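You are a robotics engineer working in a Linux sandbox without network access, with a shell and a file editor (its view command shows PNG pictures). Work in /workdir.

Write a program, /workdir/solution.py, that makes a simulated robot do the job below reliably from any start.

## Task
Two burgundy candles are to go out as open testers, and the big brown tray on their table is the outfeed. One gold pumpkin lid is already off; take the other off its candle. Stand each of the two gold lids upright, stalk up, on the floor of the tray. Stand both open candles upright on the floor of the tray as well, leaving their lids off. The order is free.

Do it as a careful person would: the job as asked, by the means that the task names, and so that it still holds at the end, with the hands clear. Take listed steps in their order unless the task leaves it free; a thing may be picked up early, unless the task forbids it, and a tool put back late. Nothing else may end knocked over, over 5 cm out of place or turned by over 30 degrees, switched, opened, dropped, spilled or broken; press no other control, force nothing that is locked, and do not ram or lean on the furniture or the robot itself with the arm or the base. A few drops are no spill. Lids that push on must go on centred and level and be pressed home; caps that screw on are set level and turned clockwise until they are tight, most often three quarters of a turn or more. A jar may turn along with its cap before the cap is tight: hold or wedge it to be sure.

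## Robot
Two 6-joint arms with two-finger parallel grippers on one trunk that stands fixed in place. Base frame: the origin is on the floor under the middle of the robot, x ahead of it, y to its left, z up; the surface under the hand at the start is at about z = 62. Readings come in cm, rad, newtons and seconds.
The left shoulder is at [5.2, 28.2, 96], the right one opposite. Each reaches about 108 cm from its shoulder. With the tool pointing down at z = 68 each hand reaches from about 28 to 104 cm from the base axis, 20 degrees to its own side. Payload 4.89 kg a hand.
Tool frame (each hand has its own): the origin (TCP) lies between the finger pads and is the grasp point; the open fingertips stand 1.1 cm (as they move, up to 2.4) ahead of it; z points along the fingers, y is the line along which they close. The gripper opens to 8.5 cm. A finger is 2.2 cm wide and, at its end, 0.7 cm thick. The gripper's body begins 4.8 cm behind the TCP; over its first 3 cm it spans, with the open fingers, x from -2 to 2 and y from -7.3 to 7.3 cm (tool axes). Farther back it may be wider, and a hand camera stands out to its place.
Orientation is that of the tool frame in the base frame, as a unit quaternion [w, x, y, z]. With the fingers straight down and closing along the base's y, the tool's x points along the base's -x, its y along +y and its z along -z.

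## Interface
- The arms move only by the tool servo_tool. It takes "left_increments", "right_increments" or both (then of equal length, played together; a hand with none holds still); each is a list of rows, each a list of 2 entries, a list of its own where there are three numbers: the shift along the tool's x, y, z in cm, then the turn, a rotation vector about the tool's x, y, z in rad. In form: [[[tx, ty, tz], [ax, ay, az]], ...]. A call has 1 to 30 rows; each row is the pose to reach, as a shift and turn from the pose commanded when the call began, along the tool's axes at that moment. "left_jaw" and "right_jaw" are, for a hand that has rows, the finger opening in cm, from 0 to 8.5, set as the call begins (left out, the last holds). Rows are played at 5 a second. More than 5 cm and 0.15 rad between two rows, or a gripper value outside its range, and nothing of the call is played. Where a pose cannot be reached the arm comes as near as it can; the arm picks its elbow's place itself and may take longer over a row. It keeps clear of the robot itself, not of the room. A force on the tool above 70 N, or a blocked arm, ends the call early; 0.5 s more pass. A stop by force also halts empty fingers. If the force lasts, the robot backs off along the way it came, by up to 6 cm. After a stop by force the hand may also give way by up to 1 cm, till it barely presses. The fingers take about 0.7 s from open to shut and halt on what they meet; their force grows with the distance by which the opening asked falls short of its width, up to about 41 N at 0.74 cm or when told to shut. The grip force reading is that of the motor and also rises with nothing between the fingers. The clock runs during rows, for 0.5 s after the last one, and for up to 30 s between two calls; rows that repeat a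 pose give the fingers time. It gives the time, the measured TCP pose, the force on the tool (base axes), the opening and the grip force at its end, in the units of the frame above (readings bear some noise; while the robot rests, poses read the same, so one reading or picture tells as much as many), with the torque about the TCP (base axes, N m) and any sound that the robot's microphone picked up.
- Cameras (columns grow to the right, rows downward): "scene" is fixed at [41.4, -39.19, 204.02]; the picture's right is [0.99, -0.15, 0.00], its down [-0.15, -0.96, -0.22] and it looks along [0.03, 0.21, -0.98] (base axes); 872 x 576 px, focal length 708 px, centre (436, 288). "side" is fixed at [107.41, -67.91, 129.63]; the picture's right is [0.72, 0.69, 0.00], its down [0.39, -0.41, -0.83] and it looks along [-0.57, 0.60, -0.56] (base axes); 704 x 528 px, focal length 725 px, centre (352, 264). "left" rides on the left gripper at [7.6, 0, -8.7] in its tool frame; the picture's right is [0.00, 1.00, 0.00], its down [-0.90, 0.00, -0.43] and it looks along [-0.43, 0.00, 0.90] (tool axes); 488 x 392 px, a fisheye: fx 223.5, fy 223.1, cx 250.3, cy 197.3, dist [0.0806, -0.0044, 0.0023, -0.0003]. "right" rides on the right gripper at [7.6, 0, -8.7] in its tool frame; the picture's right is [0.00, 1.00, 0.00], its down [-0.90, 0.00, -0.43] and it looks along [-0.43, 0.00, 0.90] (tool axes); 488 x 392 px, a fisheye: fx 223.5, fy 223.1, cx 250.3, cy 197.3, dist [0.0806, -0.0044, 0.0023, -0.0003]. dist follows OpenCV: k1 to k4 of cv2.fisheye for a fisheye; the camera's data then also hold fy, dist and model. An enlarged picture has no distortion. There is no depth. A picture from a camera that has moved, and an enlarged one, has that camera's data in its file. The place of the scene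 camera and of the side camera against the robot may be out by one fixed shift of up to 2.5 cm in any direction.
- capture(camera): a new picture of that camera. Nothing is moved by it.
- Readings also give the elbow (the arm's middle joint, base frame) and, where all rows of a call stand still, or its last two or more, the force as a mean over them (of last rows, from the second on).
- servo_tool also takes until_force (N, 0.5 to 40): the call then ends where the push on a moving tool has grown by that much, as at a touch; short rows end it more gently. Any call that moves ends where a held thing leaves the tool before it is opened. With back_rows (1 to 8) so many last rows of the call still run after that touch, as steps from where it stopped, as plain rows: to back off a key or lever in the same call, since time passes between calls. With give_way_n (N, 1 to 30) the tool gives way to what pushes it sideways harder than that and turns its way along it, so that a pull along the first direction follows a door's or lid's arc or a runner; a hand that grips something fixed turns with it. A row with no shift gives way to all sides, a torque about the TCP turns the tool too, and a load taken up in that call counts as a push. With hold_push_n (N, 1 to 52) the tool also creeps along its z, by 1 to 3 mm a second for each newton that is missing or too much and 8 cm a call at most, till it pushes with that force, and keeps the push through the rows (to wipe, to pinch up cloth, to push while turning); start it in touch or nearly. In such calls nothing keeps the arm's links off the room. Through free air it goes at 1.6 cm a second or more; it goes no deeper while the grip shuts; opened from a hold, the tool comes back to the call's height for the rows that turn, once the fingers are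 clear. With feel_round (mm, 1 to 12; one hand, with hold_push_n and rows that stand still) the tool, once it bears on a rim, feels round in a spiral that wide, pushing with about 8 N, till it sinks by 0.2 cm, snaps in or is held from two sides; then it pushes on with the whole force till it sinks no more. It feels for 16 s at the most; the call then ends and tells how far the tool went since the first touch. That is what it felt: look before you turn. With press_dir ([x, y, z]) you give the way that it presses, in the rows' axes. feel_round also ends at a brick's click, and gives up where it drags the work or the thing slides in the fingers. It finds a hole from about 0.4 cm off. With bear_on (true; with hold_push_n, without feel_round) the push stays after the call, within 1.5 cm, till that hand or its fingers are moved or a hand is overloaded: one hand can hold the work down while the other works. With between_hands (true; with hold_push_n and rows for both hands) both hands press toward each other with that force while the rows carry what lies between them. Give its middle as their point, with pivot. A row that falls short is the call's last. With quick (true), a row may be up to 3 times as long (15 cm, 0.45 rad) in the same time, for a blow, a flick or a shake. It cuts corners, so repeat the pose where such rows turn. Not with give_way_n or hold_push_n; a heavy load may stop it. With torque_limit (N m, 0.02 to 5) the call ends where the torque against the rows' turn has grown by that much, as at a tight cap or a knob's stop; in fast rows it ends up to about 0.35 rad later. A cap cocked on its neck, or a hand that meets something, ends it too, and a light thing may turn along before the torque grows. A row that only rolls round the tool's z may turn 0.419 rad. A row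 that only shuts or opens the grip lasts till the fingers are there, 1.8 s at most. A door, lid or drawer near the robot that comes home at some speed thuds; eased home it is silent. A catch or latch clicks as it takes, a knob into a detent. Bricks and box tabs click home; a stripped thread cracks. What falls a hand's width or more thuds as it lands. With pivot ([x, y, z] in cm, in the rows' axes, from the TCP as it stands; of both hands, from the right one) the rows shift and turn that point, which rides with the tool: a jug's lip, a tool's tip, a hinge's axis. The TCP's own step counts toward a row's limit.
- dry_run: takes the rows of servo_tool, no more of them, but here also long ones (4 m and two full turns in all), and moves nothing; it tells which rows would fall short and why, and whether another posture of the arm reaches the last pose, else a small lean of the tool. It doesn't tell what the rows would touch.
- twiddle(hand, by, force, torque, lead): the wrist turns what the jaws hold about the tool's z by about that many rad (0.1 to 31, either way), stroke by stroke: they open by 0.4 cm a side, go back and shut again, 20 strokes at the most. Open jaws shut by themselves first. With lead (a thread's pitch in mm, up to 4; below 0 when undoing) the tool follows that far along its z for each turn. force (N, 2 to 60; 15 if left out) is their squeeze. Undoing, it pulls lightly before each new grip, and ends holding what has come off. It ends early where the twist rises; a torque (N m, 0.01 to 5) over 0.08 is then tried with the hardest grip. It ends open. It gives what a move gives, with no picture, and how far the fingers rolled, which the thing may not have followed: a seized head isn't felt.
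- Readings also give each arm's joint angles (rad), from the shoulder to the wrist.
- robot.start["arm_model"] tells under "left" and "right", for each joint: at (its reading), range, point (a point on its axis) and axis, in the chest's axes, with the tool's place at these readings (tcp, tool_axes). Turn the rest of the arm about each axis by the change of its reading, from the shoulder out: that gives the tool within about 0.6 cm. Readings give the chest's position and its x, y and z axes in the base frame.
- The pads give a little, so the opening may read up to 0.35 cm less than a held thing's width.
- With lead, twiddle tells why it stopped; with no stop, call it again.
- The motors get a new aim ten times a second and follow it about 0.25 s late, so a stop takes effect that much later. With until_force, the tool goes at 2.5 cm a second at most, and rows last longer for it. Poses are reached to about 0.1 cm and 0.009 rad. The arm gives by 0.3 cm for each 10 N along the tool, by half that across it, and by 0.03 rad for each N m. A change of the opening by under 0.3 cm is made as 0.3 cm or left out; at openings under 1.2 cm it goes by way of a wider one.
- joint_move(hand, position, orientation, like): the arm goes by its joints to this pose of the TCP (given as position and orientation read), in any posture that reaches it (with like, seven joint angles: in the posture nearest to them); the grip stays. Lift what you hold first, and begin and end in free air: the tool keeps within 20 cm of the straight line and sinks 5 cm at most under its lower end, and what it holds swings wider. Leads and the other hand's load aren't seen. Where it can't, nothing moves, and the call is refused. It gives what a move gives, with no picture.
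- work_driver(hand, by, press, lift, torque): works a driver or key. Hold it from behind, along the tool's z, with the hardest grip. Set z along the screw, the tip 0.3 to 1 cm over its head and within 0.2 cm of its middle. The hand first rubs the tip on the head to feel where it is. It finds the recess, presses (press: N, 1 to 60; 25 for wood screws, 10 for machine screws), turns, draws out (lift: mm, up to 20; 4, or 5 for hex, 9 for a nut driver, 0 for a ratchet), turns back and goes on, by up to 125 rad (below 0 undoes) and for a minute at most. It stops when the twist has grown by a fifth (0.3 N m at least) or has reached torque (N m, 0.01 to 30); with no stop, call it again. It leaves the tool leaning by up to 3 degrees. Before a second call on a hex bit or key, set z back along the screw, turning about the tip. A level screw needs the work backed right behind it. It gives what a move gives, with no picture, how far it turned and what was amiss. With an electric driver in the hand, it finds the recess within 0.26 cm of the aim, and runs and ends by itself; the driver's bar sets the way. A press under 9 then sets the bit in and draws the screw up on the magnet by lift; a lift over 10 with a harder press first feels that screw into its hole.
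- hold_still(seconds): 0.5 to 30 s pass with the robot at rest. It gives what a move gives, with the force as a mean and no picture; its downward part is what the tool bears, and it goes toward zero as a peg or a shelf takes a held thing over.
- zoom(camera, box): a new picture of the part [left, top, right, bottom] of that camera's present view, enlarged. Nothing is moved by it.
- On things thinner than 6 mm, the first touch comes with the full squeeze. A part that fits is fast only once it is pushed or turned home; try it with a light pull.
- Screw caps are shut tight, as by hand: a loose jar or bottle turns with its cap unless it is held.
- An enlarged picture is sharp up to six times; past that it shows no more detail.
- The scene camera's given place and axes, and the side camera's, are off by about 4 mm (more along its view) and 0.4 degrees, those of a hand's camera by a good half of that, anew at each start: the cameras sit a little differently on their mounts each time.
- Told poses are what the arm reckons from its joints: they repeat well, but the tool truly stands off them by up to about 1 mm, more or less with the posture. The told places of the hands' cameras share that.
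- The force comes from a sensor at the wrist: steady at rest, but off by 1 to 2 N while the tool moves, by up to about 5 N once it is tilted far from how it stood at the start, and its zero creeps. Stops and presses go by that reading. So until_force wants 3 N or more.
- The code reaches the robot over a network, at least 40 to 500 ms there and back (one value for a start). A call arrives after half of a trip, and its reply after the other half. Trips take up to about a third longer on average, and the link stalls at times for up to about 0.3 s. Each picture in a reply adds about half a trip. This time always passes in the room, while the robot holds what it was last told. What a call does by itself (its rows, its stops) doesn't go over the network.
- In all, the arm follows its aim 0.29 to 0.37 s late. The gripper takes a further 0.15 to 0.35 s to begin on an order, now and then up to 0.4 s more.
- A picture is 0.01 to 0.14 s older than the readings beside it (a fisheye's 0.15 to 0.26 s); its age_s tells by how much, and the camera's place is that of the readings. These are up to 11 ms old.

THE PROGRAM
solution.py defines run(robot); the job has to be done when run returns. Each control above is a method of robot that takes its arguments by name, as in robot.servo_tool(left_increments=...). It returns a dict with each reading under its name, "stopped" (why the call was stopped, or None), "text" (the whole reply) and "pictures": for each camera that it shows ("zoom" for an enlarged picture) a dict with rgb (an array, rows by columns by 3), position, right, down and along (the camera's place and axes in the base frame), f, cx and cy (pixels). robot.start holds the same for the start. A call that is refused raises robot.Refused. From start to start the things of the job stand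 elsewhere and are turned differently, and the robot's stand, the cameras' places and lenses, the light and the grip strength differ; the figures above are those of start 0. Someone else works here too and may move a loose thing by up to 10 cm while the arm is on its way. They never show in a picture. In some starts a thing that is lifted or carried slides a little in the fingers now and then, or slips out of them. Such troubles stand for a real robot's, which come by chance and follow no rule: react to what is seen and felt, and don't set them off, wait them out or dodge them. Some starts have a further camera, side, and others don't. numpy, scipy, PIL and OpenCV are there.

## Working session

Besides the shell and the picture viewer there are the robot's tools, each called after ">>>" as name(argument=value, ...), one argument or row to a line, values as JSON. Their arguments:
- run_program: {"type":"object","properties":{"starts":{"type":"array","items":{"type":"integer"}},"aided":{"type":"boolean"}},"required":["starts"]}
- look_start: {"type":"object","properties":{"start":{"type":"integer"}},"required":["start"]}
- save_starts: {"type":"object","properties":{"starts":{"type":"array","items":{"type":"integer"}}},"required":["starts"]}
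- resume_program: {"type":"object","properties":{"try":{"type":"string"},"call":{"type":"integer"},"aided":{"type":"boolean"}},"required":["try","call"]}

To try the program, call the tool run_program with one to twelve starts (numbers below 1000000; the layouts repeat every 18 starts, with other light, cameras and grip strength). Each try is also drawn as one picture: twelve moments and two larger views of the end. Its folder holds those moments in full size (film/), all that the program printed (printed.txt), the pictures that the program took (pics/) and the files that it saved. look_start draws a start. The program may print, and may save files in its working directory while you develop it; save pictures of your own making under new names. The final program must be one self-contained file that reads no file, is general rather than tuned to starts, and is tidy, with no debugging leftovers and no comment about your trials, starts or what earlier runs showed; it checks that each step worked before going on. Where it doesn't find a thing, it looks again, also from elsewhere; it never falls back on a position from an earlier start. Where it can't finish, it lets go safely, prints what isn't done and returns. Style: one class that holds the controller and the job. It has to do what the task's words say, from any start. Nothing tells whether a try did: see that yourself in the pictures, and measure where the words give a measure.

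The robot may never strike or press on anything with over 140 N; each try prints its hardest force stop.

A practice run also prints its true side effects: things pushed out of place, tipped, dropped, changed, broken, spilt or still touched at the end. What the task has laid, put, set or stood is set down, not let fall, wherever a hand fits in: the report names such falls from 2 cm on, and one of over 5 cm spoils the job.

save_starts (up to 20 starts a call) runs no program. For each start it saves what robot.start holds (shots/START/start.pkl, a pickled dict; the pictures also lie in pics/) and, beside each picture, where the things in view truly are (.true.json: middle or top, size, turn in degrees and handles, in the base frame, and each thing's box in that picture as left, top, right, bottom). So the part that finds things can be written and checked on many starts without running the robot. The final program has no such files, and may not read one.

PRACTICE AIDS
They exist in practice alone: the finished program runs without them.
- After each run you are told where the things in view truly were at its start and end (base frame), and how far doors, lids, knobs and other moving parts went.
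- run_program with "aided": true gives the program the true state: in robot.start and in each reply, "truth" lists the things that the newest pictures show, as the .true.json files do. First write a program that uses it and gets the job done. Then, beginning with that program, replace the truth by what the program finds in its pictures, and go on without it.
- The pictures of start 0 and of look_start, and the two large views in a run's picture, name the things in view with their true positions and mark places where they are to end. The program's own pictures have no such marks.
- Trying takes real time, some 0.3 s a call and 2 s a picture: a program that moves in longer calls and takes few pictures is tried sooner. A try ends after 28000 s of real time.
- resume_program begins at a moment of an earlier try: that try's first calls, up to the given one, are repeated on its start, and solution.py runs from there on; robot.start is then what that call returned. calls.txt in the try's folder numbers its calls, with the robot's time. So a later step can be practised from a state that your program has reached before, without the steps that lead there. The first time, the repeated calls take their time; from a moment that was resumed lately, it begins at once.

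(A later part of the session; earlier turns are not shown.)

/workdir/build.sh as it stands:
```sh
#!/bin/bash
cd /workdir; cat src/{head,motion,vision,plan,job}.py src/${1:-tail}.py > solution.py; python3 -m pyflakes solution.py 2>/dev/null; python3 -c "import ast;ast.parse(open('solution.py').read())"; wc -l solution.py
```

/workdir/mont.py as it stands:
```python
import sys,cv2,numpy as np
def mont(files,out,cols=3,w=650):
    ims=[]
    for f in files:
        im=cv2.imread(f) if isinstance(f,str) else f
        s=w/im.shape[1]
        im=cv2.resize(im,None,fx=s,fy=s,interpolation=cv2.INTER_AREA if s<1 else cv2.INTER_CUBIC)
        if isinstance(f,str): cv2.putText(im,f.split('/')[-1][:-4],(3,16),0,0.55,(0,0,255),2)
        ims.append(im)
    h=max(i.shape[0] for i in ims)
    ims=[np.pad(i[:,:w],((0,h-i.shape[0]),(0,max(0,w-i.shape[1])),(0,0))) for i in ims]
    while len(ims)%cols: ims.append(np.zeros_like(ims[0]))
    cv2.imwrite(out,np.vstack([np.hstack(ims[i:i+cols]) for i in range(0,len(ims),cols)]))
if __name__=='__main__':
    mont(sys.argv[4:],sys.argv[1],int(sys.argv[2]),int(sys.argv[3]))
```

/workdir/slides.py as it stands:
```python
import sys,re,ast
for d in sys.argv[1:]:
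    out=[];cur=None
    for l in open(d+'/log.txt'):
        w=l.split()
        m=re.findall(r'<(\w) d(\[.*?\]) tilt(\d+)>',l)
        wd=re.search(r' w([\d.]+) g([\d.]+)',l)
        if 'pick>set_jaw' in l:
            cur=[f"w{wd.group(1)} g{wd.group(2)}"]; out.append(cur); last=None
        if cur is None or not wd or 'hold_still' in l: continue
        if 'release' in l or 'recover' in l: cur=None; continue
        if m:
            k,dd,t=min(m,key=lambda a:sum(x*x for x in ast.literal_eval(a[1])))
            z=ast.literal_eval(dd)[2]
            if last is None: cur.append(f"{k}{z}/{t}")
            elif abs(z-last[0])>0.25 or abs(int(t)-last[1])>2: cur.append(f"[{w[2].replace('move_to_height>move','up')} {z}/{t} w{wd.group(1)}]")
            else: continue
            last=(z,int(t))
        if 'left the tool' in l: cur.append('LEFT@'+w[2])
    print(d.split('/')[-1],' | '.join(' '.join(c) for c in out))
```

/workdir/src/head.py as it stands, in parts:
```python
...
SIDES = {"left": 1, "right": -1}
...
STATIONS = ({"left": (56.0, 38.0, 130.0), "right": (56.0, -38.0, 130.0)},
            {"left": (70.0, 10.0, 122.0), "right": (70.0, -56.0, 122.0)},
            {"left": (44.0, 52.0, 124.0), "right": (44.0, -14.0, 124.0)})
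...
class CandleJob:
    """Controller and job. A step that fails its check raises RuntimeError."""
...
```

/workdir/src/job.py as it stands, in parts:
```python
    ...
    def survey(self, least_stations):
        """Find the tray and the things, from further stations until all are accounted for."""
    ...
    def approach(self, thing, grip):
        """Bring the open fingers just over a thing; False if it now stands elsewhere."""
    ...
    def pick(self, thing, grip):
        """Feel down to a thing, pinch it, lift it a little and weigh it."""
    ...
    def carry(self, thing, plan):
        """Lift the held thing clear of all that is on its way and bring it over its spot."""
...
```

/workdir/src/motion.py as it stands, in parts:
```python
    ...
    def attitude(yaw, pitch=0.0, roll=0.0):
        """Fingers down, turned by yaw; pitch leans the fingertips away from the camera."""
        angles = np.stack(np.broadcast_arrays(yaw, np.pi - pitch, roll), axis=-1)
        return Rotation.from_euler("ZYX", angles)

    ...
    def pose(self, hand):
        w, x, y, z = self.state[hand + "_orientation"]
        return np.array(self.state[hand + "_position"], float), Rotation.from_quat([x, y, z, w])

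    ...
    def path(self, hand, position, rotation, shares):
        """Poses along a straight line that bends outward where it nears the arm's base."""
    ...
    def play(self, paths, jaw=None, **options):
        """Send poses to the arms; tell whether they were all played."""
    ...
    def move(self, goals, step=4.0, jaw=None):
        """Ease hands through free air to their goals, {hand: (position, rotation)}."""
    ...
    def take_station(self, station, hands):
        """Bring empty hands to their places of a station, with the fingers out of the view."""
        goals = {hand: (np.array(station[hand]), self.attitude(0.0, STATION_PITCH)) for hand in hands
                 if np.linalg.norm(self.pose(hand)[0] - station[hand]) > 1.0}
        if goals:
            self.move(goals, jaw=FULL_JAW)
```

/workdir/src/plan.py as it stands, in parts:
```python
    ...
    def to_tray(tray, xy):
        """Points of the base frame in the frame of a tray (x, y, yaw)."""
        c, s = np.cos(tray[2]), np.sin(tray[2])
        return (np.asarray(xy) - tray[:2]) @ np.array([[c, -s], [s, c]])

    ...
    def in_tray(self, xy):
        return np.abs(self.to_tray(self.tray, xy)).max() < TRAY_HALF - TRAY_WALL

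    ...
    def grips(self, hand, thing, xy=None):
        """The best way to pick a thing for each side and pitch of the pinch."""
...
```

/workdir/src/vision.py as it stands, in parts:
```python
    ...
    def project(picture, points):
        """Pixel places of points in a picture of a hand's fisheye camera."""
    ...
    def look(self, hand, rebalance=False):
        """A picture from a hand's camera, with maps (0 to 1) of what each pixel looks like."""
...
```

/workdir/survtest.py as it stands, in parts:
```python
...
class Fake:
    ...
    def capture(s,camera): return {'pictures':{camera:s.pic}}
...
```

>>> run_program(
  starts=[18,19,20,21,22,23,24,25,26,27,28,29],
  aided=true,
)

```text
start 18: the program ran to its end; ended at 219 s after 93 calls; force stops 0; side effects: none; picture: runs/008_start18/film.png
truly, at the start (base frame, cm): gold pumpkin lid middle [51.8, 30.0, 65.5], turned 180.0 degrees; upper left wreath tray top [62.7, -33.1, 62.4], turned -170.0 degrees; burgundy candle middle [66.2, 3.0, 65.9], turned -130.0 degrees; gold pumpkin lid middle [66.2, 3.0, 73.4], turned -130.0 degrees; burgundy candle middle [42.6, 12.8, 65.9], turned 76.0 degrees; kraft wreath tray middle [62.6, -33.1, 67.2], turned -170.0 degrees
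truly, at the end (base frame, cm): gold pumpkin lid middle [53.4, -27.0, 65.9], turned -180.0 degrees; upper left wreath tray top [62.7, -33.1, 62.4], turned -170.0 degrees; burgundy candle middle [55.9, -42.6, 66.3], turned -135.0 degrees; gold pumpkin lid middle [69.3, -24.0, 65.9], turned -130.0 degrees; burgundy candle middle [71.9, -39.7, 66.3], turned 82.0 degrees
Done: both lids and both open candles stand in the tray.

start 19: the program ran to its end; ended at 178 s after 91 calls; force stops 0; side effects: none; picture: runs/008_start19/film.png
truly, at the start (base frame, cm): gold pumpkin lid middle [50.0, 19.2, 65.5], turned 180.0 degrees; upper left wreath tray top [71.8, -38.8, 62.4], turned 168.0 degrees; burgundy candle middle [89.0, -1.0, 65.9], turned 151.0 degrees; gold pumpkin lid middle [89.0, -1.0, 73.4], turned 151.0 degrees; burgundy candle middle [37.4, -4.1, 65.9], turned 25.0 degrees; kraft wreath tray middle [71.7, -38.8, 67.2], turned 169.0 degrees
truly, at the end (base frame, cm): gold pumpkin lid middle [77.9, -48.8, 65.9], turned -179.0 degrees; upper left wreath tray top [71.8, -38.8, 62.4], turned 168.0 degrees; burgundy candle middle [65.7, -30.0, 66.3], turned -163.0 degrees; gold pumpkin lid middle [81.0, -33.1, 65.9], turned 131.0 degrees; burgundy candle middle [62.5, -45.7, 66.3], turned 25.0 degrees
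Done: both lids and both open candles stand in the tray.

start 20: the program ran to its end; ended at 209 s after 95 calls; force stops 0; side effects: none; picture: runs/008_start20/film.png
truly, at the start (base frame, cm): gold pumpkin lid middle [55.0, 21.0, 65.5], turned 180.0 degrees; upper left wreath tray top [44.4, -37.6, 62.4], turned 173.0 degrees; burgundy candle middle [91.8, 13.7, 65.9], turned 85.0 degrees; gold pumpkin lid middle [91.8, 13.7, 73.4], turned 85.0 degrees; burgundy candle middle [56.8, -4.7, 65.9], turned 65.0 degrees; kraft wreath tray middle [44.3, -37.6, 67.2], turned 173.0 degrees
truly, at the end (base frame, cm): gold pumpkin lid middle [52.4, -30.6, 65.9], turned -180.0 degrees; upper left wreath tray top [44.4, -37.6, 62.4], turned 173.0 degrees; burgundy candle middle [34.5, -44.4, 66.3], turned 37.0 degrees; gold pumpkin lid middle [36.5, -28.7, 65.9], turned 83.0 degrees; burgundy candle middle [51.4, -46.3, 66.3], turned 72.0 degrees
Done: both lids and both open candles stand in the tray.

start 21: the program ran to its end; ended at 185 s after 92 calls; force stops 0; side effects: none; picture: runs/008_start21/film.png
truly, at the start (base frame, cm): gold pumpkin lid middle [55.0, 44.8, 65.5], turned 180.0 degrees; upper left wreath tray top [48.8, -24.0, 62.4], turned 103.0 degrees; burgundy candle middle [65.4, 20.6, 65.9], turned -118.0 degrees; gold pumpkin lid middle [65.4, 20.6, 73.4], turned -118.0 degrees; burgundy candle middle [44.1, 31.4, 65.9], turned 175.0 degrees; kraft wreath tray middle [48.8, -23.9, 67.2], turned 104.0 degrees
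truly, at the end (base frame, cm): gold pumpkin lid middle [54.3, -14.4, 65.9], turned 180.0 degrees; upper left wreath tray top [48.8, -24.0, 62.4], turned 103.0 degrees; burgundy candle middle [43.0, -33.6, 66.3], turned -118.0 degrees; gold pumpkin lid middle [58.0, -30.0, 65.9], turned -120.0 degrees; burgundy candle middle [38.4, -18.4, 66.3], turned 180.0 degrees
Done: both lids and both open candles stand in the tray.

start 22: the program ran to its end; ended at 279 s after 116 calls; force stops 0; side effects: none; picture: runs/008_start22/film.png
truly, at the start (base frame, cm): gold pumpkin lid middle [55.0, 31.0, 65.5], turned -180.0 degrees; upper left wreath tray top [68.2, -48.9, 62.4], turned 160.0 degrees; burgundy candle middle [93.2, 18.7, 65.9], turned 35.0 degrees; gold pumpkin lid middle [93.2, 18.7, 73.4], turned 35.0 degrees; burgundy candle middle [69.2, 0.0, 65.9], turned 5.0 degrees; kraft wreath tray middle [68.1, -48.9, 67.2], turned 161.0 degrees
truly, at the end (base frame, cm): gold pumpkin lid middle [78.2, -43.8, 65.9], turned -180.0 degrees; upper left wreath tray top [68.2, -48.9, 62.4], turned 160.0 degrees; burgundy candle middle [73.2, -58.7, 66.3], turned 0.0 degrees; gold pumpkin lid middle [60.7, -37.8, 65.9], turned -4.0 degrees; burgundy candle middle [57.6, -53.7, 66.3], turned 0.0 degrees
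Done: both lids and both open candles stand in the tray.

start 23: the program ran to its end; ended at 189 s after 94 calls; force stops 0; side effects: none; picture: runs/008_start23/film.png
truly, at the start (base frame, cm): gold pumpkin lid middle [50.0, 39.8, 65.5], turned 180.0 degrees; upper left wreath tray top [52.4, -20.0, 62.4], turned 43.0 degrees; burgundy candle middle [74.9, 43.5, 65.9], turned 175.0 degrees; gold pumpkin lid middle [74.9, 43.5, 73.4], turned 175.0 degrees; burgundy candle middle [31.7, 26.5, 65.9], turned 144.0 degrees; kraft wreath tray middle [52.5, -19.9, 67.2], turned 44.0 degrees
truly, at the end (base frame, cm): gold pumpkin lid middle [63.8, -20.6, 65.9], turned 180.0 degrees; upper left wreath tray top [52.4, -20.0, 62.4], turned 43.0 degrees; burgundy candle middle [41.5, -19.9, 66.3], turned 170.0 degrees; gold pumpkin lid middle [52.9, -8.9, 65.9], turned 175.0 degrees; burgundy candle middle [52.1, -31.4, 66.3], turned 144.0 degrees
Done: both lids and both open candles stand in the tray.

start 24: the program ran to its end; ended at 191 s after 96 calls; force stops 0; side effects: none; picture: runs/008_start24/film.png
truly, at the start (base frame, cm): gold pumpkin lid middle [63.3, -7.4, 65.5], turned 135.0 degrees; upper left wreath tray top [40.4, -73.0, 62.4], turned -134.0 degrees; burgundy candle middle [52.9, -38.7, 65.9], turned -83.0 degrees; gold pumpkin lid middle [52.9, -38.7, 73.4], turned -83.0 degrees; burgundy candle middle [40.6, -0.7, 65.9], turned 125.0 degrees; kraft wreath tray middle [40.3, -73.1, 67.2], turned -134.0 degrees
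truly, at the end (base frame, cm): gold pumpkin lid middle [40.3, -84.7, 65.9], turned 135.0 degrees; upper left wreath tray top [40.4, -73.0, 62.4], turned -134.0 degrees; burgundy candle middle [29.0, -73.9, 66.3], turned -148.0 degrees; gold pumpkin lid middle [51.5, -73.1, 65.9], turned -83.0 degrees; burgundy candle middle [39.6, -62.4, 66.3], turned 108.0 degrees
Done: both lids and both open candles stand in the tray.

start 25: the program ran to its end; ended at 210 s after 92 calls; force stops 0; side effects: none; picture: runs/008_start25/film.png
truly, at the start (base frame, cm): gold pumpkin lid middle [60.0, 40.2, 65.5], turned 180.0 degrees; upper left wreath tray top [76.1, -11.0, 62.4], turned 102.0 degrees; burgundy candle middle [95.7, 22.2, 65.9], turned 171.0 degrees; gold pumpkin lid middle [95.7, 22.2, 73.4], turned 171.0 degrees; burgundy candle middle [38.7, 18.7, 65.9], turned -144.0 degrees; kraft wreath tray middle [76.1, -10.9, 67.2], turned 102.0 degrees
truly, at the end (base frame, cm): gold pumpkin lid middle [66.2, -4.7, 65.9], turned -180.0 degrees; upper left wreath tray top [76.1, -11.0, 62.4], turned 102.0 degrees; burgundy candle middle [69.2, -20.2, 66.3], turned 108.0 degrees; gold pumpkin lid middle [81.8, -1.3, 65.9], turned 171.0 degrees; burgundy candle middle [85.5, -17.0, 66.3], turned -144.0 degrees
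Done: both lids and both open candles stand in the tray.

start 26: the program ran to its end; ended at 180 s after 91 calls; force stops 0; side effects: none; picture: runs/008_start26/film.png
truly, at the start (base frame, cm): gold pumpkin lid middle [40.6, 30.0, 65.5], turned 180.0 degrees; upper left wreath tray top [57.5, -28.0, 62.4], turned -52.0 degrees; burgundy candle middle [57.0, 24.4, 65.9], turned 154.0 degrees; gold pumpkin lid middle [57.0, 24.4, 73.4], turned 154.0 degrees; burgundy candle middle [56.6, 10.5, 65.9], turned -179.0 degrees; kraft wreath tray middle [57.6, -28.1, 67.2], turned -51.0 degrees
truly, at the end (base frame, cm): gold pumpkin lid middle [56.0, -39.4, 65.9], turned -180.0 degrees; upper left wreath tray top [57.5, -28.0, 62.4], turned -52.0 degrees; burgundy candle middle [68.7, -29.2, 66.3], turned 156.0 degrees; gold pumpkin lid middle [59.0, -16.8, 65.9], turned 154.0 degrees; burgundy candle middle [46.3, -26.9, 66.3], turned -180.0 degrees
Done: both lids and both open candles stand in the tray.

start 27: the program ran to its end; ended at 207 s after 93 calls; force stops 0; side effects: none; picture: runs/008_start27/film.png
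truly, at the start (base frame, cm): gold pumpkin lid middle [55.0, 30.7, 65.5], turned 180.0 degrees; upper left wreath tray top [68.0, -38.3, 62.4], turned 158.0 degrees; burgundy candle middle [71.6, 22.3, 65.9], turned -104.0 degrees; gold pumpkin lid middle [71.6, 22.3, 73.4], turned -104.0 degrees; burgundy candle middle [59.7, 0.9, 65.9], turned -29.0 degrees; kraft wreath tray middle [67.9, -38.2, 67.2], turned 159.0 degrees
truly, at the end (base frame, cm): gold pumpkin lid middle [72.2, -48.6, 65.9], turned 180.0 degrees; upper left wreath tray top [68.0, -38.3, 62.4], turned 158.0 degrees; burgundy candle middle [77.5, -33.6, 66.3], turned -98.0 degrees; gold pumpkin lid middle [63.0, -27.9, 65.9], turned -104.0 degrees; burgundy candle middle [56.8, -42.8, 66.3], turned -36.0 degrees
Done: both lids and both open candles stand in the tray.

start 28: the program ran to its end; ended at 198 s after 101 calls; force stops 0; side effects: none; picture: runs/008_start28/film.png
truly, at the start (base frame, cm): gold pumpkin lid middle [46.4, 25.0, 65.5], turned 180.0 degrees; upper left wreath tray top [51.3, -41.3, 62.4], turned -14.0 degrees; burgundy candle middle [74.3, 28.0, 65.9], turned 8.0 degrees; gold pumpkin lid middle [74.3, 28.0, 73.4], turned 8.0 degrees; burgundy candle middle [63.8, 1.5, 65.9], turned -178.0 degrees; kraft wreath tray middle [51.4, -41.3, 67.2], turned -13.0 degrees
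truly, at the end (base frame, cm): gold pumpkin lid middle [60.2, -35.5, 65.9], turned 178.0 degrees; upper left wreath tray top [51.3, -41.3, 62.4], turned -14.0 degrees; burgundy candle middle [40.9, -46.3, 66.3], turned 10.0 degrees; gold pumpkin lid middle [45.1, -31.9, 65.9], turned 8.0 degrees; burgundy candle middle [56.8, -51.0, 66.3], turned 180.0 degrees
Done: both lids and both open candles stand in the tray.

start 29: the program ran to its end; ended at 199 s after 102 calls; force stops 0; side effects: gilt candle/cap on the floor; gilt candle/cap was dropped, not set down; picture: runs/008_start29/film.png
truly, at the start (base frame, cm): gold pumpkin lid middle [55.0, 7.7, 65.5], turned -180.0 degrees; upper left wreath tray top [84.1, -47.9, 62.4], turned 177.0 degrees; burgundy candle middle [95.1, -8.4, 65.9], turned 7.0 degrees; gold pumpkin lid middle [95.1, -8.4, 73.4], turned 7.0 degrees; burgundy candle middle [42.7, -9.0, 65.9], turned 59.0 degrees; kraft wreath tray middle [84.0, -47.9, 67.2], turned 178.0 degrees
truly, at the end (base frame, cm): gold pumpkin lid middle [76.0, -39.9, 65.9], turned -180.0 degrees; upper left wreath tray top [84.1, -47.9, 62.4], turned 177.0 degrees; burgundy candle middle [91.7, -40.5, 66.3], turned 42.0 degrees; gold pumpkin lid middle [133.5, -83.3, 2.6], turned -140.0 degrees; burgundy candle middle [91.3, -56.5, 66.3], turned 57.0 degrees
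Setback: a move was stopped (stopped in row 7 (right hand): the held thing left the tool; the commanded pose is now the measured one).
Not done: 1 of the two lids could not be stood in the tray.
```

```bash
cd /workdir && python3 slides.py runs/008_* | cut -c1-400; grep -B9 -A1 "left the tool" runs/008_start29/log.txt | cut -c1-250; grep -B3 -A3 "next_transfer" runs/008_start29/log.txt | sed -n 1,8p | cut -c1-200
```

```text
008_start18 w1.59 g24.7 g-3.1/0 | w1.59 g24.8 g-3.2/0 | w0.3 g20.8 b-4.5/0 | w0.59 g24.5 b-4.6/1
008_start19 w1.6 g37.7 g-3.2/0 | w1.6 g37.9 g-3.2/0 | w0.6 g37.4 b-4.5/1 | w0.52 g36.7 b-4.4/2
008_start20 w1.65 g22.8 g-3.1/1 [carry>move -3.6/3 w1.59] | w1.59 g22.5 g-3.1/0 [carry>move -3.6/0 w1.59] | w0.45 g20.6 b-4.6/1 | w0.51 g21.4 b-4.6/0 [set_down>feel_down -4.9/1 w0.39]
008_start21 w1.6 g41.0 g-3.0/1 | w1.6 g41.0 g-3.1/0 [carry>move -5.1/0 w0.99] | w0.27 g36.4 b-4.5/1 [carry>move -5.3/1 w0.3] | w0.34 g36.8 b-4.6/1 [carry>up -5.1/1 w0.27]
008_start22 w1.6 g29.7 g-3.2/0 [set_down>feel_down -3.7/1 w1.6] | w1.6 g29.1 g-3.2/0 | w0.27 g25.5 b-4.6/1 [carry>move -5.8/7 w0.41] [set_down>feel_down -5.2/0 w0.32] | w0.27 g25.3 b-4.5/1 | w0.27 g25.6 b-4.6/0 [carry>move -5.5/4 w0.36] [set_down>feel_down -5.2/0 w0.32]
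008_start23 w1.6 g38.5 g-3.0/0 [carry>move -3.3/0 w1.6] | w1.6 g39.1 g-3.1/0 | w0.28 g34.8 b-4.6/1 [carry>move -4.9/1 w0.28] | w0.28 g34.6 b-4.6/1
008_start24 w1.63 g27.7 g-3.0/0 | w1.6 g27.4 g-3.1/0 | w0.27 g24.0 b-4.6/0 [carry>up -5.0/1 w0.31] [carry>move -6.9/20 w0.54] [set_down>feel_down -6.0/5 w0.37] [set_down>feel_down -5.6/1 w0.27] | w0.51 g26.7 b-4.6/1
008_start25 w1.6 g24.2 g-3.1/0 | w1.6 g23.6 g-3.2/0 | w0.28 g19.9 b-4.5/1 | w0.32 g19.9 b-4.6/1
008_start26 w1.6 g38.9 g-3.0/0 | w1.6 g38.7 g-3.1/0 | w0.27 g34.1 b-4.6/0 | w0.62 g39.0 b-4.5/1
008_start27 w1.64 g23.7 g-3.0/0 | w1.61 g23.9 g-3.1/0 | w0.29 g19.2 b-4.6/1 | w0.57 g22.8 b-4.5/1
008_start28 w1.6 g25.7 g-3.0/0 | w1.6 g26.0 g-3.1/0 | w0.28 g22.1 b-4.6/0 | w0.28 g22.0 b-4.5/1
008_start29 w1.6 g20.0 g-3.2/0 LEFT@carry>move [approach>move -7.6/0 w4.03] [pick>feel_down -3.1/0 w4.03] | w1.6 g19.7 g-3.1/0 [carry>up -3.4/0 w1.6] | w0.64 g19.6 b-4.6/0 | w0.61 g19.7 b-4.5/1
7 capture approach>sight>look
# locate lid@69.8 [95.1, -8.2] fit 0.58
8 servo_tool pick>move t=14.1 r[94.71, -8.24, 81.13] F[0.0, 0.3, -0.3] w4.0 g0.0 <g d[0.4, -0.2, -7.7] tilt0>
9 hold_still pick>weight t=15.3
10 servo_tool pick>feel_down t=18.4 r[94.74, -8.28, 76.59] F[-0.1, -0.3, -0.1] w4.0 g0.0 <b d[0.4, -0.1, -10.7] tilt0> <g d[0.4, -0.1, -3.2] tilt0>
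11 servo_tool pick>set_jaw t=20.6 r[94.74, -8.31, 76.59] F[0.36, -1.12, 0.13] w1.6 g20.0 <b d[0.4, -0.1, -10.7] tilt0> <g d[0.4, 0.0, -3.2] tilt0>
12 servo_tool pick>move_to_height>move t=22.1 r[94.71, -8.27, 77.83] F[0.1, -0.4, -1.5] w1.6 g19.7 <b d[0.4, -0.1, -11.9] tilt0> <g d[0.4, -0.0, -3.2] tilt0> HEARD pop
13 hold_still pick>weight t=23.3 r[94.71, -8.27, 77.82] F[0.05, -0.35, -1.57] w1.6 g19.8 <b d[0.4, -0.1, -11.9] tilt0> <g d[0.4, -0.0, -3.2] tilt0>
14 servo_tool carry>move_to_height>move t=24.7 r[94.71, -8.28, 83.28] F[0.2, -0.1, -0.9] w1.6 g20.1 <g d[0.4, -0.0, -3.2] tilt0>
15 servo_tool carry>move t=26.7 r[93.41, -21.86, 83.39] F[0.5, -0.1, -0.7] w0.0 g16.0 STOP stopped in row 7 (right hand): the held thing left the tool; the commanded pose is now the
16 servo_tool clear_hands>move_to_height>move t=28.1 r[93.4, -21.87, 83.96] F[0.5, -0.1, -1.2] w0.0 g16.0 HEARD thud, thud, thud
# fit_tray [83.66, -48.28, 1.53] fit 0.72
# fit_tray [83.55, -48.13, 1.53] fit 0.72
# survey tray [83.55, -48.13, 1.53] lid[54.5, 7.5]@62.0 lid[94.5, -8.5]@69.8 candle[42.5, -9.0]@62.0 candle[94.5, -8.5]@62.0 spots 441
# next_transfer lid[94.5, -8.5] right side1 yaw10 pitch16 roll0 -> [91.9, -40.4] yaw0 q(1, -1) cost7
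4 servo_tool approach>move t=10.8 r[94.03, -8.53, 84.03] F[-0.6, -0.2, 0.0] w4.0 g0.1 <g d[1.1, 0.1, -10.6] tilt0>
5 capture approach>sight>look
# locate lid@69.8 [94.9, -8.3] fit 0.62
--
```

```bash
cd /workdir && cat > src/exp_drop.py <<'EOF'


def run(robot):
    import pickle
    job = CandleJob(robot); rec = []
    rng = np.random.default_rng(int(abs(robot.start["left_position"][0]) * 1000))
    calls = [0]
    def truth():
        seen = {}
        for cam in ("left", "right", "scene"):
            o = robot.capture(camera=cam)
            for t in o["truth"]:
                seen[(t["name"], tuple(np.round(t.get("centre", t.get("top")))))] = t
            if cam != "scene": rec.append(dict(tag="home", cam=cam, pic=o["pictures"][cam], truth=o["truth"]))
        return list(seen.values())
    job.survey(1)
    try:
      for k in range(5):
        lids = [t for t in job.things if t.kind == "lid"]
        if not lids: break
        lid = max(lids, key=lambda t: t.foot)
        grip = min([g for h in SIDES for g in job.grips(h, lid)], key=lambda g: g.cost + 3 * (g.hand == "left"))
        hand = grip.hand
        if not job.approach(lid, grip): break
        job.pick(lid, grip)
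        to = job.tray[:2] - lid.xy; to /= np.linalg.norm(to)
        if lid.foot > 66 and rng.random() < 0.7:
            xy = lid.xy + to * rng.uniform(1.5, 8); what = "candle %.1f" % np.linalg.norm(xy - lid.xy)
        else:
            line = job.tray[:2] - to * np.arange(0, 40, 0.1)[:, None]
            d = rng.uniform(-4, 4)
            xy = line[np.abs(np.abs(job.to_tray(job.tray, line)).max(axis=1) - 18.75 - d).argmin()]; what = "wall %.1f" % d
        job.carry(lid, SimpleNamespace(grip=grip, xy=xy, foot=62.0, yaw=grip.yaw))
        pos, rot = job.pose(hand)
        job.play({hand: job.path(hand, pos + np.append(to, 0) * 6, rot, np.array([.33, .67, 1, 1, 1, 1, 1, 1]))}, jaw=3.0)
        job.load = None
        job.take_station(STATIONS[0], [hand])
        T = truth()
        L = [t for t in T if "lid" in t["name"]]
        print(k, what, "t=%.0f" % job.state["time"], [(t["centre"], t["tilt"], "tray" if job.in_tray(t["centre"][:2]) else "") for t in L])
        job.things = [SimpleNamespace(kind=t["name"].split()[-1], xy=np.array(t["centre"][:2]), foot=t["foot_top_z"][0], settled=False)
                      for t in T if "tray" not in t["name"] and t["tilt"] < 6 and t["centre"][2] > 60]
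        for t in L:
            if t["tilt"] >= 6 and t["centre"][2] > 60 and np.linalg.norm(np.array(t["centre"][:2]) - xy) < 30:
                c = np.array(t["centre"][:2]); h = "left" if c[1] > 15 else "right"
                for off in ((-2, 0), (6, 9), (6, -9)):
                    try:
                        job.move({h: (np.array([min(c[0] + off[0], 88), c[1] + off[1], 92.0]), job.attitude(0.0))})
                    except RuntimeError as e: print(e)
                    o = robot.capture(camera=h); rec.append(dict(tag="close", cam=h, pic=o["pictures"][h], truth=o["truth"]))
                job.take_station(STATIONS[0], [h])
    except (RuntimeError, ValueError) as e:
        print("ERR", e)
    pickle.dump(dict(rec=rec, white=job.white, tray=job.tray), open("drop.pkl", "wb"))
EOF
./build.sh exp_drop
```

```text
786 solution.py
```

>>> run_program(
  starts=[36,39,41,44,45,46,49,50,52,37],
  aided=true,
)

```text
start 36: the program ran to its end; ended at 104 s after 59 calls; force stops 0; side effects: gilt candle/cap was dropped, not set down; gilt candle/cap was dropped, not set down; gold pumpkin lid was let fall 15 cm into its place; gold pumpkin lid was let fall 13 cm into its place; picture: runs/009_start36/film.png
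truly, at the start (base frame, cm): gold pumpkin lid middle [51.8, 30.0, 65.5], turned 180.0 degrees; upper left wreath tray top [62.7, -33.1, 62.4], turned -170.0 degrees; burgundy candle middle [66.2, 3.0, 65.9], turned -130.0 degrees; gold pumpkin lid middle [66.2, 3.0, 73.4], turned -130.0 degrees; burgundy candle middle [42.6, 12.8, 65.9], turned 76.0 degrees; kraft wreath tray middle [62.6, -33.1, 67.2], turned -170.0 degrees
truly, at the end (base frame, cm): gold pumpkin lid middle [60.1, -24.1, 64.8], turned -167.0 degrees; upper left wreath tray top [62.7, -33.2, 62.4], turned -170.0 degrees; burgundy candle middle [66.2, 2.9, 65.9], turned -130.0 degrees; gold pumpkin lid middle [62.4, -10.1, 64.7], turned 96.0 degrees; burgundy candle middle [42.6, 12.8, 65.9], turned 76.0 degrees
0 candle 4.6 t=32 [([51.8, 30.0, 65.5], 0, ''), ([62.4, -10.1, 64.7], 130, '')]
1 wall 0.9 t=79 [([60.1, -24.1, 64.8], 134, 'tray'), ([62.4, -10.1, 64.7], 130, '')]

start 39: the program ran to its end; ended at 25 s after 14 calls; force stops 0; side effects: none; picture: runs/009_start39/film.png
truly, at the start (base frame, cm): gold pumpkin lid middle [55.0, 44.8, 65.5], turned 180.0 degrees; upper left wreath tray top [48.8, -24.0, 62.4], turned 103.0 degrees; burgundy candle middle [65.4, 20.6, 65.9], turned -118.0 degrees; gold pumpkin lid middle [65.4, 20.6, 73.4], turned -118.0 degrees; burgundy candle middle [44.1, 31.4, 65.9], turned 175.0 degrees; kraft wreath tray middle [48.8, -23.9, 67.2], turned 104.0 degrees
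truly, at the end (base frame, cm): gold pumpkin lid middle [55.0, 44.8, 65.5], turned 180.0 degrees; upper left wreath tray top [48.8, -24.0, 62.4], turned 103.0 degrees; burgundy candle middle [65.4, 20.4, 65.9], turned -118.0 degrees; gold pumpkin lid middle [65.3, 19.9, 73.3], turned -119.0 degrees; burgundy candle middle [44.1, 31.4, 65.9], turned 175.0 degrees
ERR a move was stopped (stopped in row 3 (right hand): the held thing left the tool; the commanded pose is now the measured one)

start 41: the program ran to its end; ended at 82 s after 38 calls; force stops 0; side effects: gilt candle/cap was dropped, not set down; gilt candle/cap was dropped, not set down; gold pumpkin lid was let fall 7 cm into its place; gold pumpkin lid was let fall 14 cm into its place; picture: runs/009_start41/film.png
truly, at the start (base frame, cm): gold pumpkin lid middle [50.0, 39.8, 65.5], turned -180.0 degrees; upper left wreath tray top [52.4, -20.0, 62.4], turned 43.0 degrees; burgundy candle middle [74.9, 43.5, 65.9], turned 175.0 degrees; gold pumpkin lid middle [74.9, 43.5, 73.4], turned 175.0 degrees; burgundy candle middle [31.7, 26.5, 65.9], turned 144.0 degrees; kraft wreath tray middle [52.5, -19.9, 67.2], turned 44.0 degrees
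truly, at the end (base frame, cm): gold pumpkin lid middle [49.9, 40.0, 65.5], turned -179.0 degrees; upper left wreath tray top [52.4, -20.0, 62.4], turned 43.0 degrees; burgundy candle middle [74.9, 43.5, 65.9], turned 175.0 degrees; gold pumpkin lid middle [54.1, -7.7, 64.8], turned 103.0 degrees; burgundy candle middle [31.7, 26.5, 65.9], turned 144.0 degrees
0 wall 1.1 t=42 [([50.0, 39.8, 65.5], 0, ''), ([54.1, -7.7, 64.8], 133, 'tray')]
ERR a move was stopped (stopped in row 6 (left hand): the held thing left the tool; the commanded pose is now the measured one)

start 44: the program ran to its end; ended at 226 s after 110 calls; force stops 0; side effects: gilt candle/cap was dropped, not set down; gilt candle/cap was dropped, not set down; gold pumpkin lid was let fall 13 cm into its place; picture: runs/009_start44/film.png
truly, at the start (base frame, cm): gold pumpkin lid middle [40.6, 30.0, 65.5], turned 180.0 degrees; upper left wreath tray top [57.5, -28.0, 62.4], turned -52.0 degrees; burgundy candle middle [57.0, 24.4, 65.9], turned 154.0 degrees; gold pumpkin lid middle [57.0, 24.4, 73.4], turned 154.0 degrees; burgundy candle middle [56.6, 10.5, 65.9], turned -179.0 degrees; kraft wreath tray middle [57.6, -28.1, 67.2], turned -51.0 degrees
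truly, at the end (base frame, cm): gold pumpkin lid middle [38.4, 0.0, 64.4], turned 58.0 degrees; upper left wreath tray top [57.5, -28.0, 62.4], turned -52.0 degrees; burgundy candle middle [57.0, 24.4, 65.9], turned 154.0 degrees; gold pumpkin lid middle [61.0, -13.4, 64.8], turned -94.0 degrees; burgundy candle middle [56.6, 10.5, 65.9], turned -179.0 degrees
0 candle 1.7 t=39 [([40.6, 30.0, 65.5], 0, ''), ([57.0, 19.7, 73.3], 0, '')]
1 wall -0.8 t=74 [([40.6, 30.0, 65.5], 0, ''), ([57.0, -5.6, 76.0], 0, '')]
2 candle 6.6 t=107 [([40.6, 30.0, 65.5], 0, ''), ([57.0, -12.9, 65.9], 0, 'tray')]
3 wall -1.1 t=140 [([40.6, 30.0, 65.5], 0, ''), ([61.0, -13.4, 64.8], 138, 'tray')]
4 wall 4.0 t=193 [([38.4, 0.0, 64.4], 134, ''), ([61.0, -13.4, 64.8], 138, 'tray')]

start 45: the program ran to its end; ended at 191 s after 106 calls; force stops 0; side effects: gilt candle/cap was dropped, not set down; gilt candle/cap was dropped, not set down; gold pumpkin lid was let fall 15 cm into its place; picture: runs/009_start45/film.png
truly, at the start (base frame, cm): gold pumpkin lid middle [55.0, 30.7, 65.5], turned 180.0 degrees; upper left wreath tray top [68.0, -38.3, 62.4], turned 158.0 degrees; burgundy candle middle [71.6, 22.3, 65.9], turned -104.0 degrees; gold pumpkin lid middle [71.6, 22.3, 73.4], turned -104.0 degrees; burgundy candle middle [59.7, 0.9, 65.9], turned -29.0 degrees; kraft wreath tray middle [67.9, -38.2, 67.2], turned 159.0 degrees
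truly, at the end (base frame, cm): gold pumpkin lid middle [61.5, -32.0, 64.8], turned 27.0 degrees; upper left wreath tray top [68.0, -38.3, 62.4], turned 158.0 degrees; burgundy candle middle [71.6, 22.3, 65.9], turned -104.0 degrees; gold pumpkin lid middle [70.7, 0.9, 64.6], turned -121.0 degrees; burgundy candle middle [59.7, 0.9, 65.9], turned -29.0 degrees
0 candle 1.9 t=32 [([55.0, 30.7, 65.5], 0, ''), ([70.7, 0.9, 64.6], 130, '')]
1 wall 2.1 t=81 [([63.8, -16.1, 76.0], 0, ''), ([70.7, 0.9, 64.6], 130, '')]
2 wall 1.2 t=122 [([63.9, -16.4, 76.0], 0, ''), ([70.7, 0.9, 64.6], 130, '')]
3 candle 4.0 t=164 [([61.5, -32.0, 64.8], 134, 'tray'), ([70.7, 0.9, 64.6], 130, '')]

start 46: the program ran to its end; ended at 96 s after 50 calls; force stops 0; side effects: gilt candle/cap was dropped, not set down; gilt candle/cap was dropped, not set down; gold pumpkin lid was let fall 14 cm into its place; gold pumpkin lid was let fall 14 cm into its place; picture: runs/009_start46/film.png
truly, at the start (base frame, cm): gold pumpkin lid middle [46.4, 25.0, 65.5], turned 180.0 degrees; upper left wreath tray top [51.3, -41.3, 62.4], turned -14.0 degrees; burgundy candle middle [74.3, 28.0, 65.9], turned 8.0 degrees; gold pumpkin lid middle [74.3, 28.0, 73.4], turned 8.0 degrees; burgundy candle middle [63.8, 1.5, 65.9], turned -178.0 degrees; kraft wreath tray middle [51.4, -41.3, 67.2], turned -13.0 degrees
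truly, at the end (base frame, cm): gold pumpkin lid middle [51.0, -7.0, 64.7], turned 127.0 degrees; upper left wreath tray top [51.3, -41.3, 62.4], turned -14.0 degrees; burgundy candle middle [74.3, 27.9, 65.9], turned 8.0 degrees; gold pumpkin lid middle [70.6, 11.7, 64.5], turned -54.0 degrees; burgundy candle middle [63.8, 1.5, 65.9], turned -178.0 degrees
0 candle 3.7 t=31 [([46.4, 25.0, 65.5], 0, ''), ([70.6, 11.7, 64.5], 132, '')]
the right hand did not reach its goal
1 wall 3.5 t=82 [([51.0, -7.0, 64.7], 133, ''), ([70.6, 11.7, 64.5], 132, '')]

start 49: the program ran to its end; ended at 105 s after 57 calls; force stops 0; side effects: gilt candle/cap was dropped, not set down; gilt candle/cap was dropped, not set down; gold pumpkin lid was let fall 15 cm into its place; gold pumpkin lid was let fall 13 cm into its place; picture: runs/009_start49/film.png
truly, at the start (base frame, cm): gold pumpkin lid middle [55.0, 15.5, 65.5], turned -180.0 degrees; upper left wreath tray top [69.1, -42.5, 62.4], turned 179.0 degrees; burgundy candle middle [74.2, 6.5, 65.9], turned -61.0 degrees; gold pumpkin lid middle [74.2, 6.5, 73.4], turned -61.0 degrees; burgundy candle middle [45.8, -14.2, 65.9], turned -156.0 degrees; kraft wreath tray middle [69.0, -42.5, 67.2], turned -180.0 degrees
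truly, at the end (base frame, cm): gold pumpkin lid middle [66.6, -34.7, 64.8], turned -150.0 degrees; upper left wreath tray top [69.1, -42.5, 62.4], turned 179.0 degrees; burgundy candle middle [74.2, 6.4, 65.9], turned -60.0 degrees; gold pumpkin lid middle [74.4, -12.9, 64.3], turned 56.0 degrees; burgundy candle middle [45.8, -14.2, 65.9], turned -156.0 degrees
0 candle 4.0 t=32 [([55.0, 15.5, 65.5], 0, ''), ([74.4, -12.9, 64.3], 136, '')]
1 wall -0.3 t=79 [([66.6, -34.7, 64.8], 138, 'tray'), ([74.4, -12.9, 64.3], 136, '')]

start 50: the program ran to its end; ended at 214 s after 122 calls; force stops 0; side effects: gilt candle/cap was dropped, not set down; gold pumpkin lid was let fall 4 cm into its place; gold pumpkin lid was let fall 14 cm into its place; picture: runs/009_start50/film.png
truly, at the start (base frame, cm): gold pumpkin lid middle [60.0, 21.1, 65.5], turned 180.0 degrees; upper left wreath tray top [78.1, -35.2, 62.4], turned 153.0 degrees; burgundy candle middle [85.3, 3.3, 65.9], turned -11.0 degrees; gold pumpkin lid middle [85.3, 3.3, 73.4], turned -11.0 degrees; burgundy candle middle [41.4, 5.1, 65.9], turned 62.0 degrees; kraft wreath tray middle [78.0, -35.1, 67.2], turned 154.0 degrees
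truly, at the end (base frame, cm): gold pumpkin lid middle [69.4, -9.6, 76.0], turned 180.0 degrees; upper left wreath tray top [78.1, -35.2, 62.4], turned 153.0 degrees; burgundy candle middle [85.3, 3.3, 65.9], turned -11.0 degrees; gold pumpkin lid middle [80.7, -11.4, 64.4], turned -25.0 degrees; burgundy candle middle [41.4, 5.1, 65.9], turned 62.0 degrees
0 candle 3.5 t=32 [([60.0, 21.1, 65.5], 0, ''), ([80.7, -11.4, 64.4], 136, '')]
1 wall -1.4 t=78 [([70.5, -12.9, 76.0], 0, 'tray'), ([80.7, -11.4, 64.4], 136, '')]
2 candle 2.6 t=118 [([71.3, -15.5, 76.0], 0, 'tray'), ([80.7, -11.4, 64.4], 136, '')]
3 candle 4.7 t=158 [([73.3, -22.2, 65.9], 0, 'tray'), ([80.7, -11.4, 64.4], 136, '')]
4 wall 2.3 t=200 [([69.4, -9.6, 76.0], 0, ''), ([80.7, -11.4, 64.4], 136, '')]

start 52: the program ran to its end; ended at 119 s after 59 calls; force stops 0; side effects: gilt candle/cap was dropped, not set down; gilt candle/cap was dropped, not set down; gold pumpkin lid was let fall 15 cm into its place; gold pumpkin lid was let fall 13 cm into its place; picture: runs/009_start52/film.png
truly, at the start (base frame, cm): gold pumpkin lid middle [43.9, 35.0, 65.5], turned 180.0 degrees; upper left wreath tray top [69.0, -26.6, 62.4], turned 154.0 degrees; burgundy candle middle [67.5, 22.8, 65.9], turned -138.0 degrees; gold pumpkin lid middle [67.5, 22.8, 73.4], turned -138.0 degrees; burgundy candle middle [35.9, 19.1, 65.9], turned 39.0 degrees; kraft wreath tray middle [68.9, -26.5, 67.2], turned 155.0 degrees
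truly, at the end (base frame, cm): gold pumpkin lid middle [69.5, -15.2, 64.8], turned -72.0 degrees; upper left wreath tray top [69.0, -26.6, 62.4], turned 154.0 degrees; burgundy candle middle [67.5, 22.8, 65.9], turned -138.0 degrees; gold pumpkin lid middle [70.6, 10.6, 64.4], turned 122.0 degrees; burgundy candle middle [35.9, 19.1, 65.9], turned 39.0 degrees
0 candle 5.8 t=36 [([43.9, 35.0, 65.5], 0, ''), ([70.6, 10.6, 64.4], 133, '')]
the right hand did not reach its goal
1 wall -3.7 t=89 [([69.5, -15.2, 64.8], 134, 'tray'), ([70.6, 10.6, 64.4], 133, '')]
the right hand did not reach its goal

start 37: the program ran to its end; ended at 162 s after 82 calls; force stops 0; side effects: gilt candle/cap was dropped, not set down; gilt candle/cap was dropped, not set down; gold pumpkin lid was let fall 15 cm into its place; gold pumpkin lid was let fall 15 cm into its place; picture: runs/009_start37/film.png
truly, at the start (base frame, cm): gold pumpkin lid middle [50.0, 19.2, 65.5], turned -180.0 degrees; upper left wreath tray top [71.8, -38.8, 62.4], turned 168.0 degrees; burgundy candle middle [89.0, -1.0, 65.9], turned 151.0 degrees; gold pumpkin lid middle [89.0, -1.0, 73.4], turned 151.0 degrees; burgundy candle middle [37.4, -4.1, 65.9], turned 25.0 degrees; kraft wreath tray middle [71.7, -38.8, 67.2], turned 169.0 degrees
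truly, at the end (base frame, cm): gold pumpkin lid middle [66.3, -32.3, 64.8], turned -154.0 degrees; upper left wreath tray top [71.8, -38.9, 62.4], turned 168.0 degrees; burgundy candle middle [89.0, -1.0, 65.9], turned 151.0 degrees; gold pumpkin lid middle [89.8, -16.2, 64.3], turned -166.0 degrees; burgundy candle middle [37.4, -4.1, 65.9], turned 25.0 degrees
0 candle 4.0 t=37 [([50.0, 19.2, 65.5], 0, ''), ([89.8, -16.2, 64.3], 137, '')]
1 wall 1.5 t=87 [([63.8, -17.6, 76.0], 0, ''), ([89.8, -16.2, 64.3], 137, '')]
2 wall -2.2 t=132 [([66.3, -32.3, 64.8], 137, 'tray'), ([89.8, -16.2, 64.3], 137, '')]
```

```bash
cd /workdir && cat > dropdata.py <<'EOF'
import pickle,glob,sys,time
exec(''.join(open(f'src/{n}.py').read() for n in ['head','motion','vision','plan']))
np.set_printoptions(precision=2,suppress=True,linewidth=200)
class Fake:
    start={}
    def capture(s,camera): return {'pictures':{camera:s.pic}}
def episodes(pat='runs/009*/drop.pkl'):
    for f in sorted(glob.glob(pat)):
        D=pickle.load(open(f,'rb')); fk=Fake(); j=CandleJob(fk); j.white=D['white']; j.tray=D['tray']
        eps=[]
        for r in D['rec']:
            fk.pic=r['pic']; p=j.look(r['cam']); p['truth']=r['truth']
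            if r['tag']=='home' and r['cam']=='left': eps.append(dict(name=f.split('/')[1][4:]+':%d'%len(eps),job=j,home=[],close=[]))
            eps[-1][r['tag']].append(p)
        for e in eps:
            seen={}
            for p in e['home']+e['close']:
                for t in p['truth']: seen[(t['name'],tuple(np.round(t.get('centre',t.get('top')))))]=t
            e['truth']=list(seen.values()); yield e
EOF
python3 - <<'EOF'
from dropdata import *
from mont import mont
ims=[];seen=set()
for e in episodes():
    for t in e['truth']:
        key=(e['name'][:7],round(t.get('centre',[0])[0]))
        if t.get('tilt',0)>100 and key not in seen and len(e['close'])>=3:
            seen.add(key)
            cl=[p for p in e['close'] if np.linalg.norm(p['position'][:2]+[9,0]-t['centre'][:2])<5][:1]
            if not cl: continue
            row=[]
            for p,half in zip(e['home']+cl,(30,30,55)):
                u,v=[int(a) for a in e['job'].project(p,np.array(t['centre']))]
                for im in (p['rgb'][...,::-1],np.dstack([(p['lid']*255).astype(np.uint8)]*2+[np.clip(p['glitter']*3000,0,255).astype(np.uint8)])):
                    row.append(cv2.resize(np.pad(im,((half,half),(half,half),(0,0)))[v:v+2*half,u:u+2*half],(160,160),interpolation=cv2.INTER_CUBIC))
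            cv2.putText(row[0],e['name'],(2,12),0,0.45,(0,0,255),1); ims+=row
mont(ims,'my/a.png',12,160)
EOF
```

```text
(no output)
```

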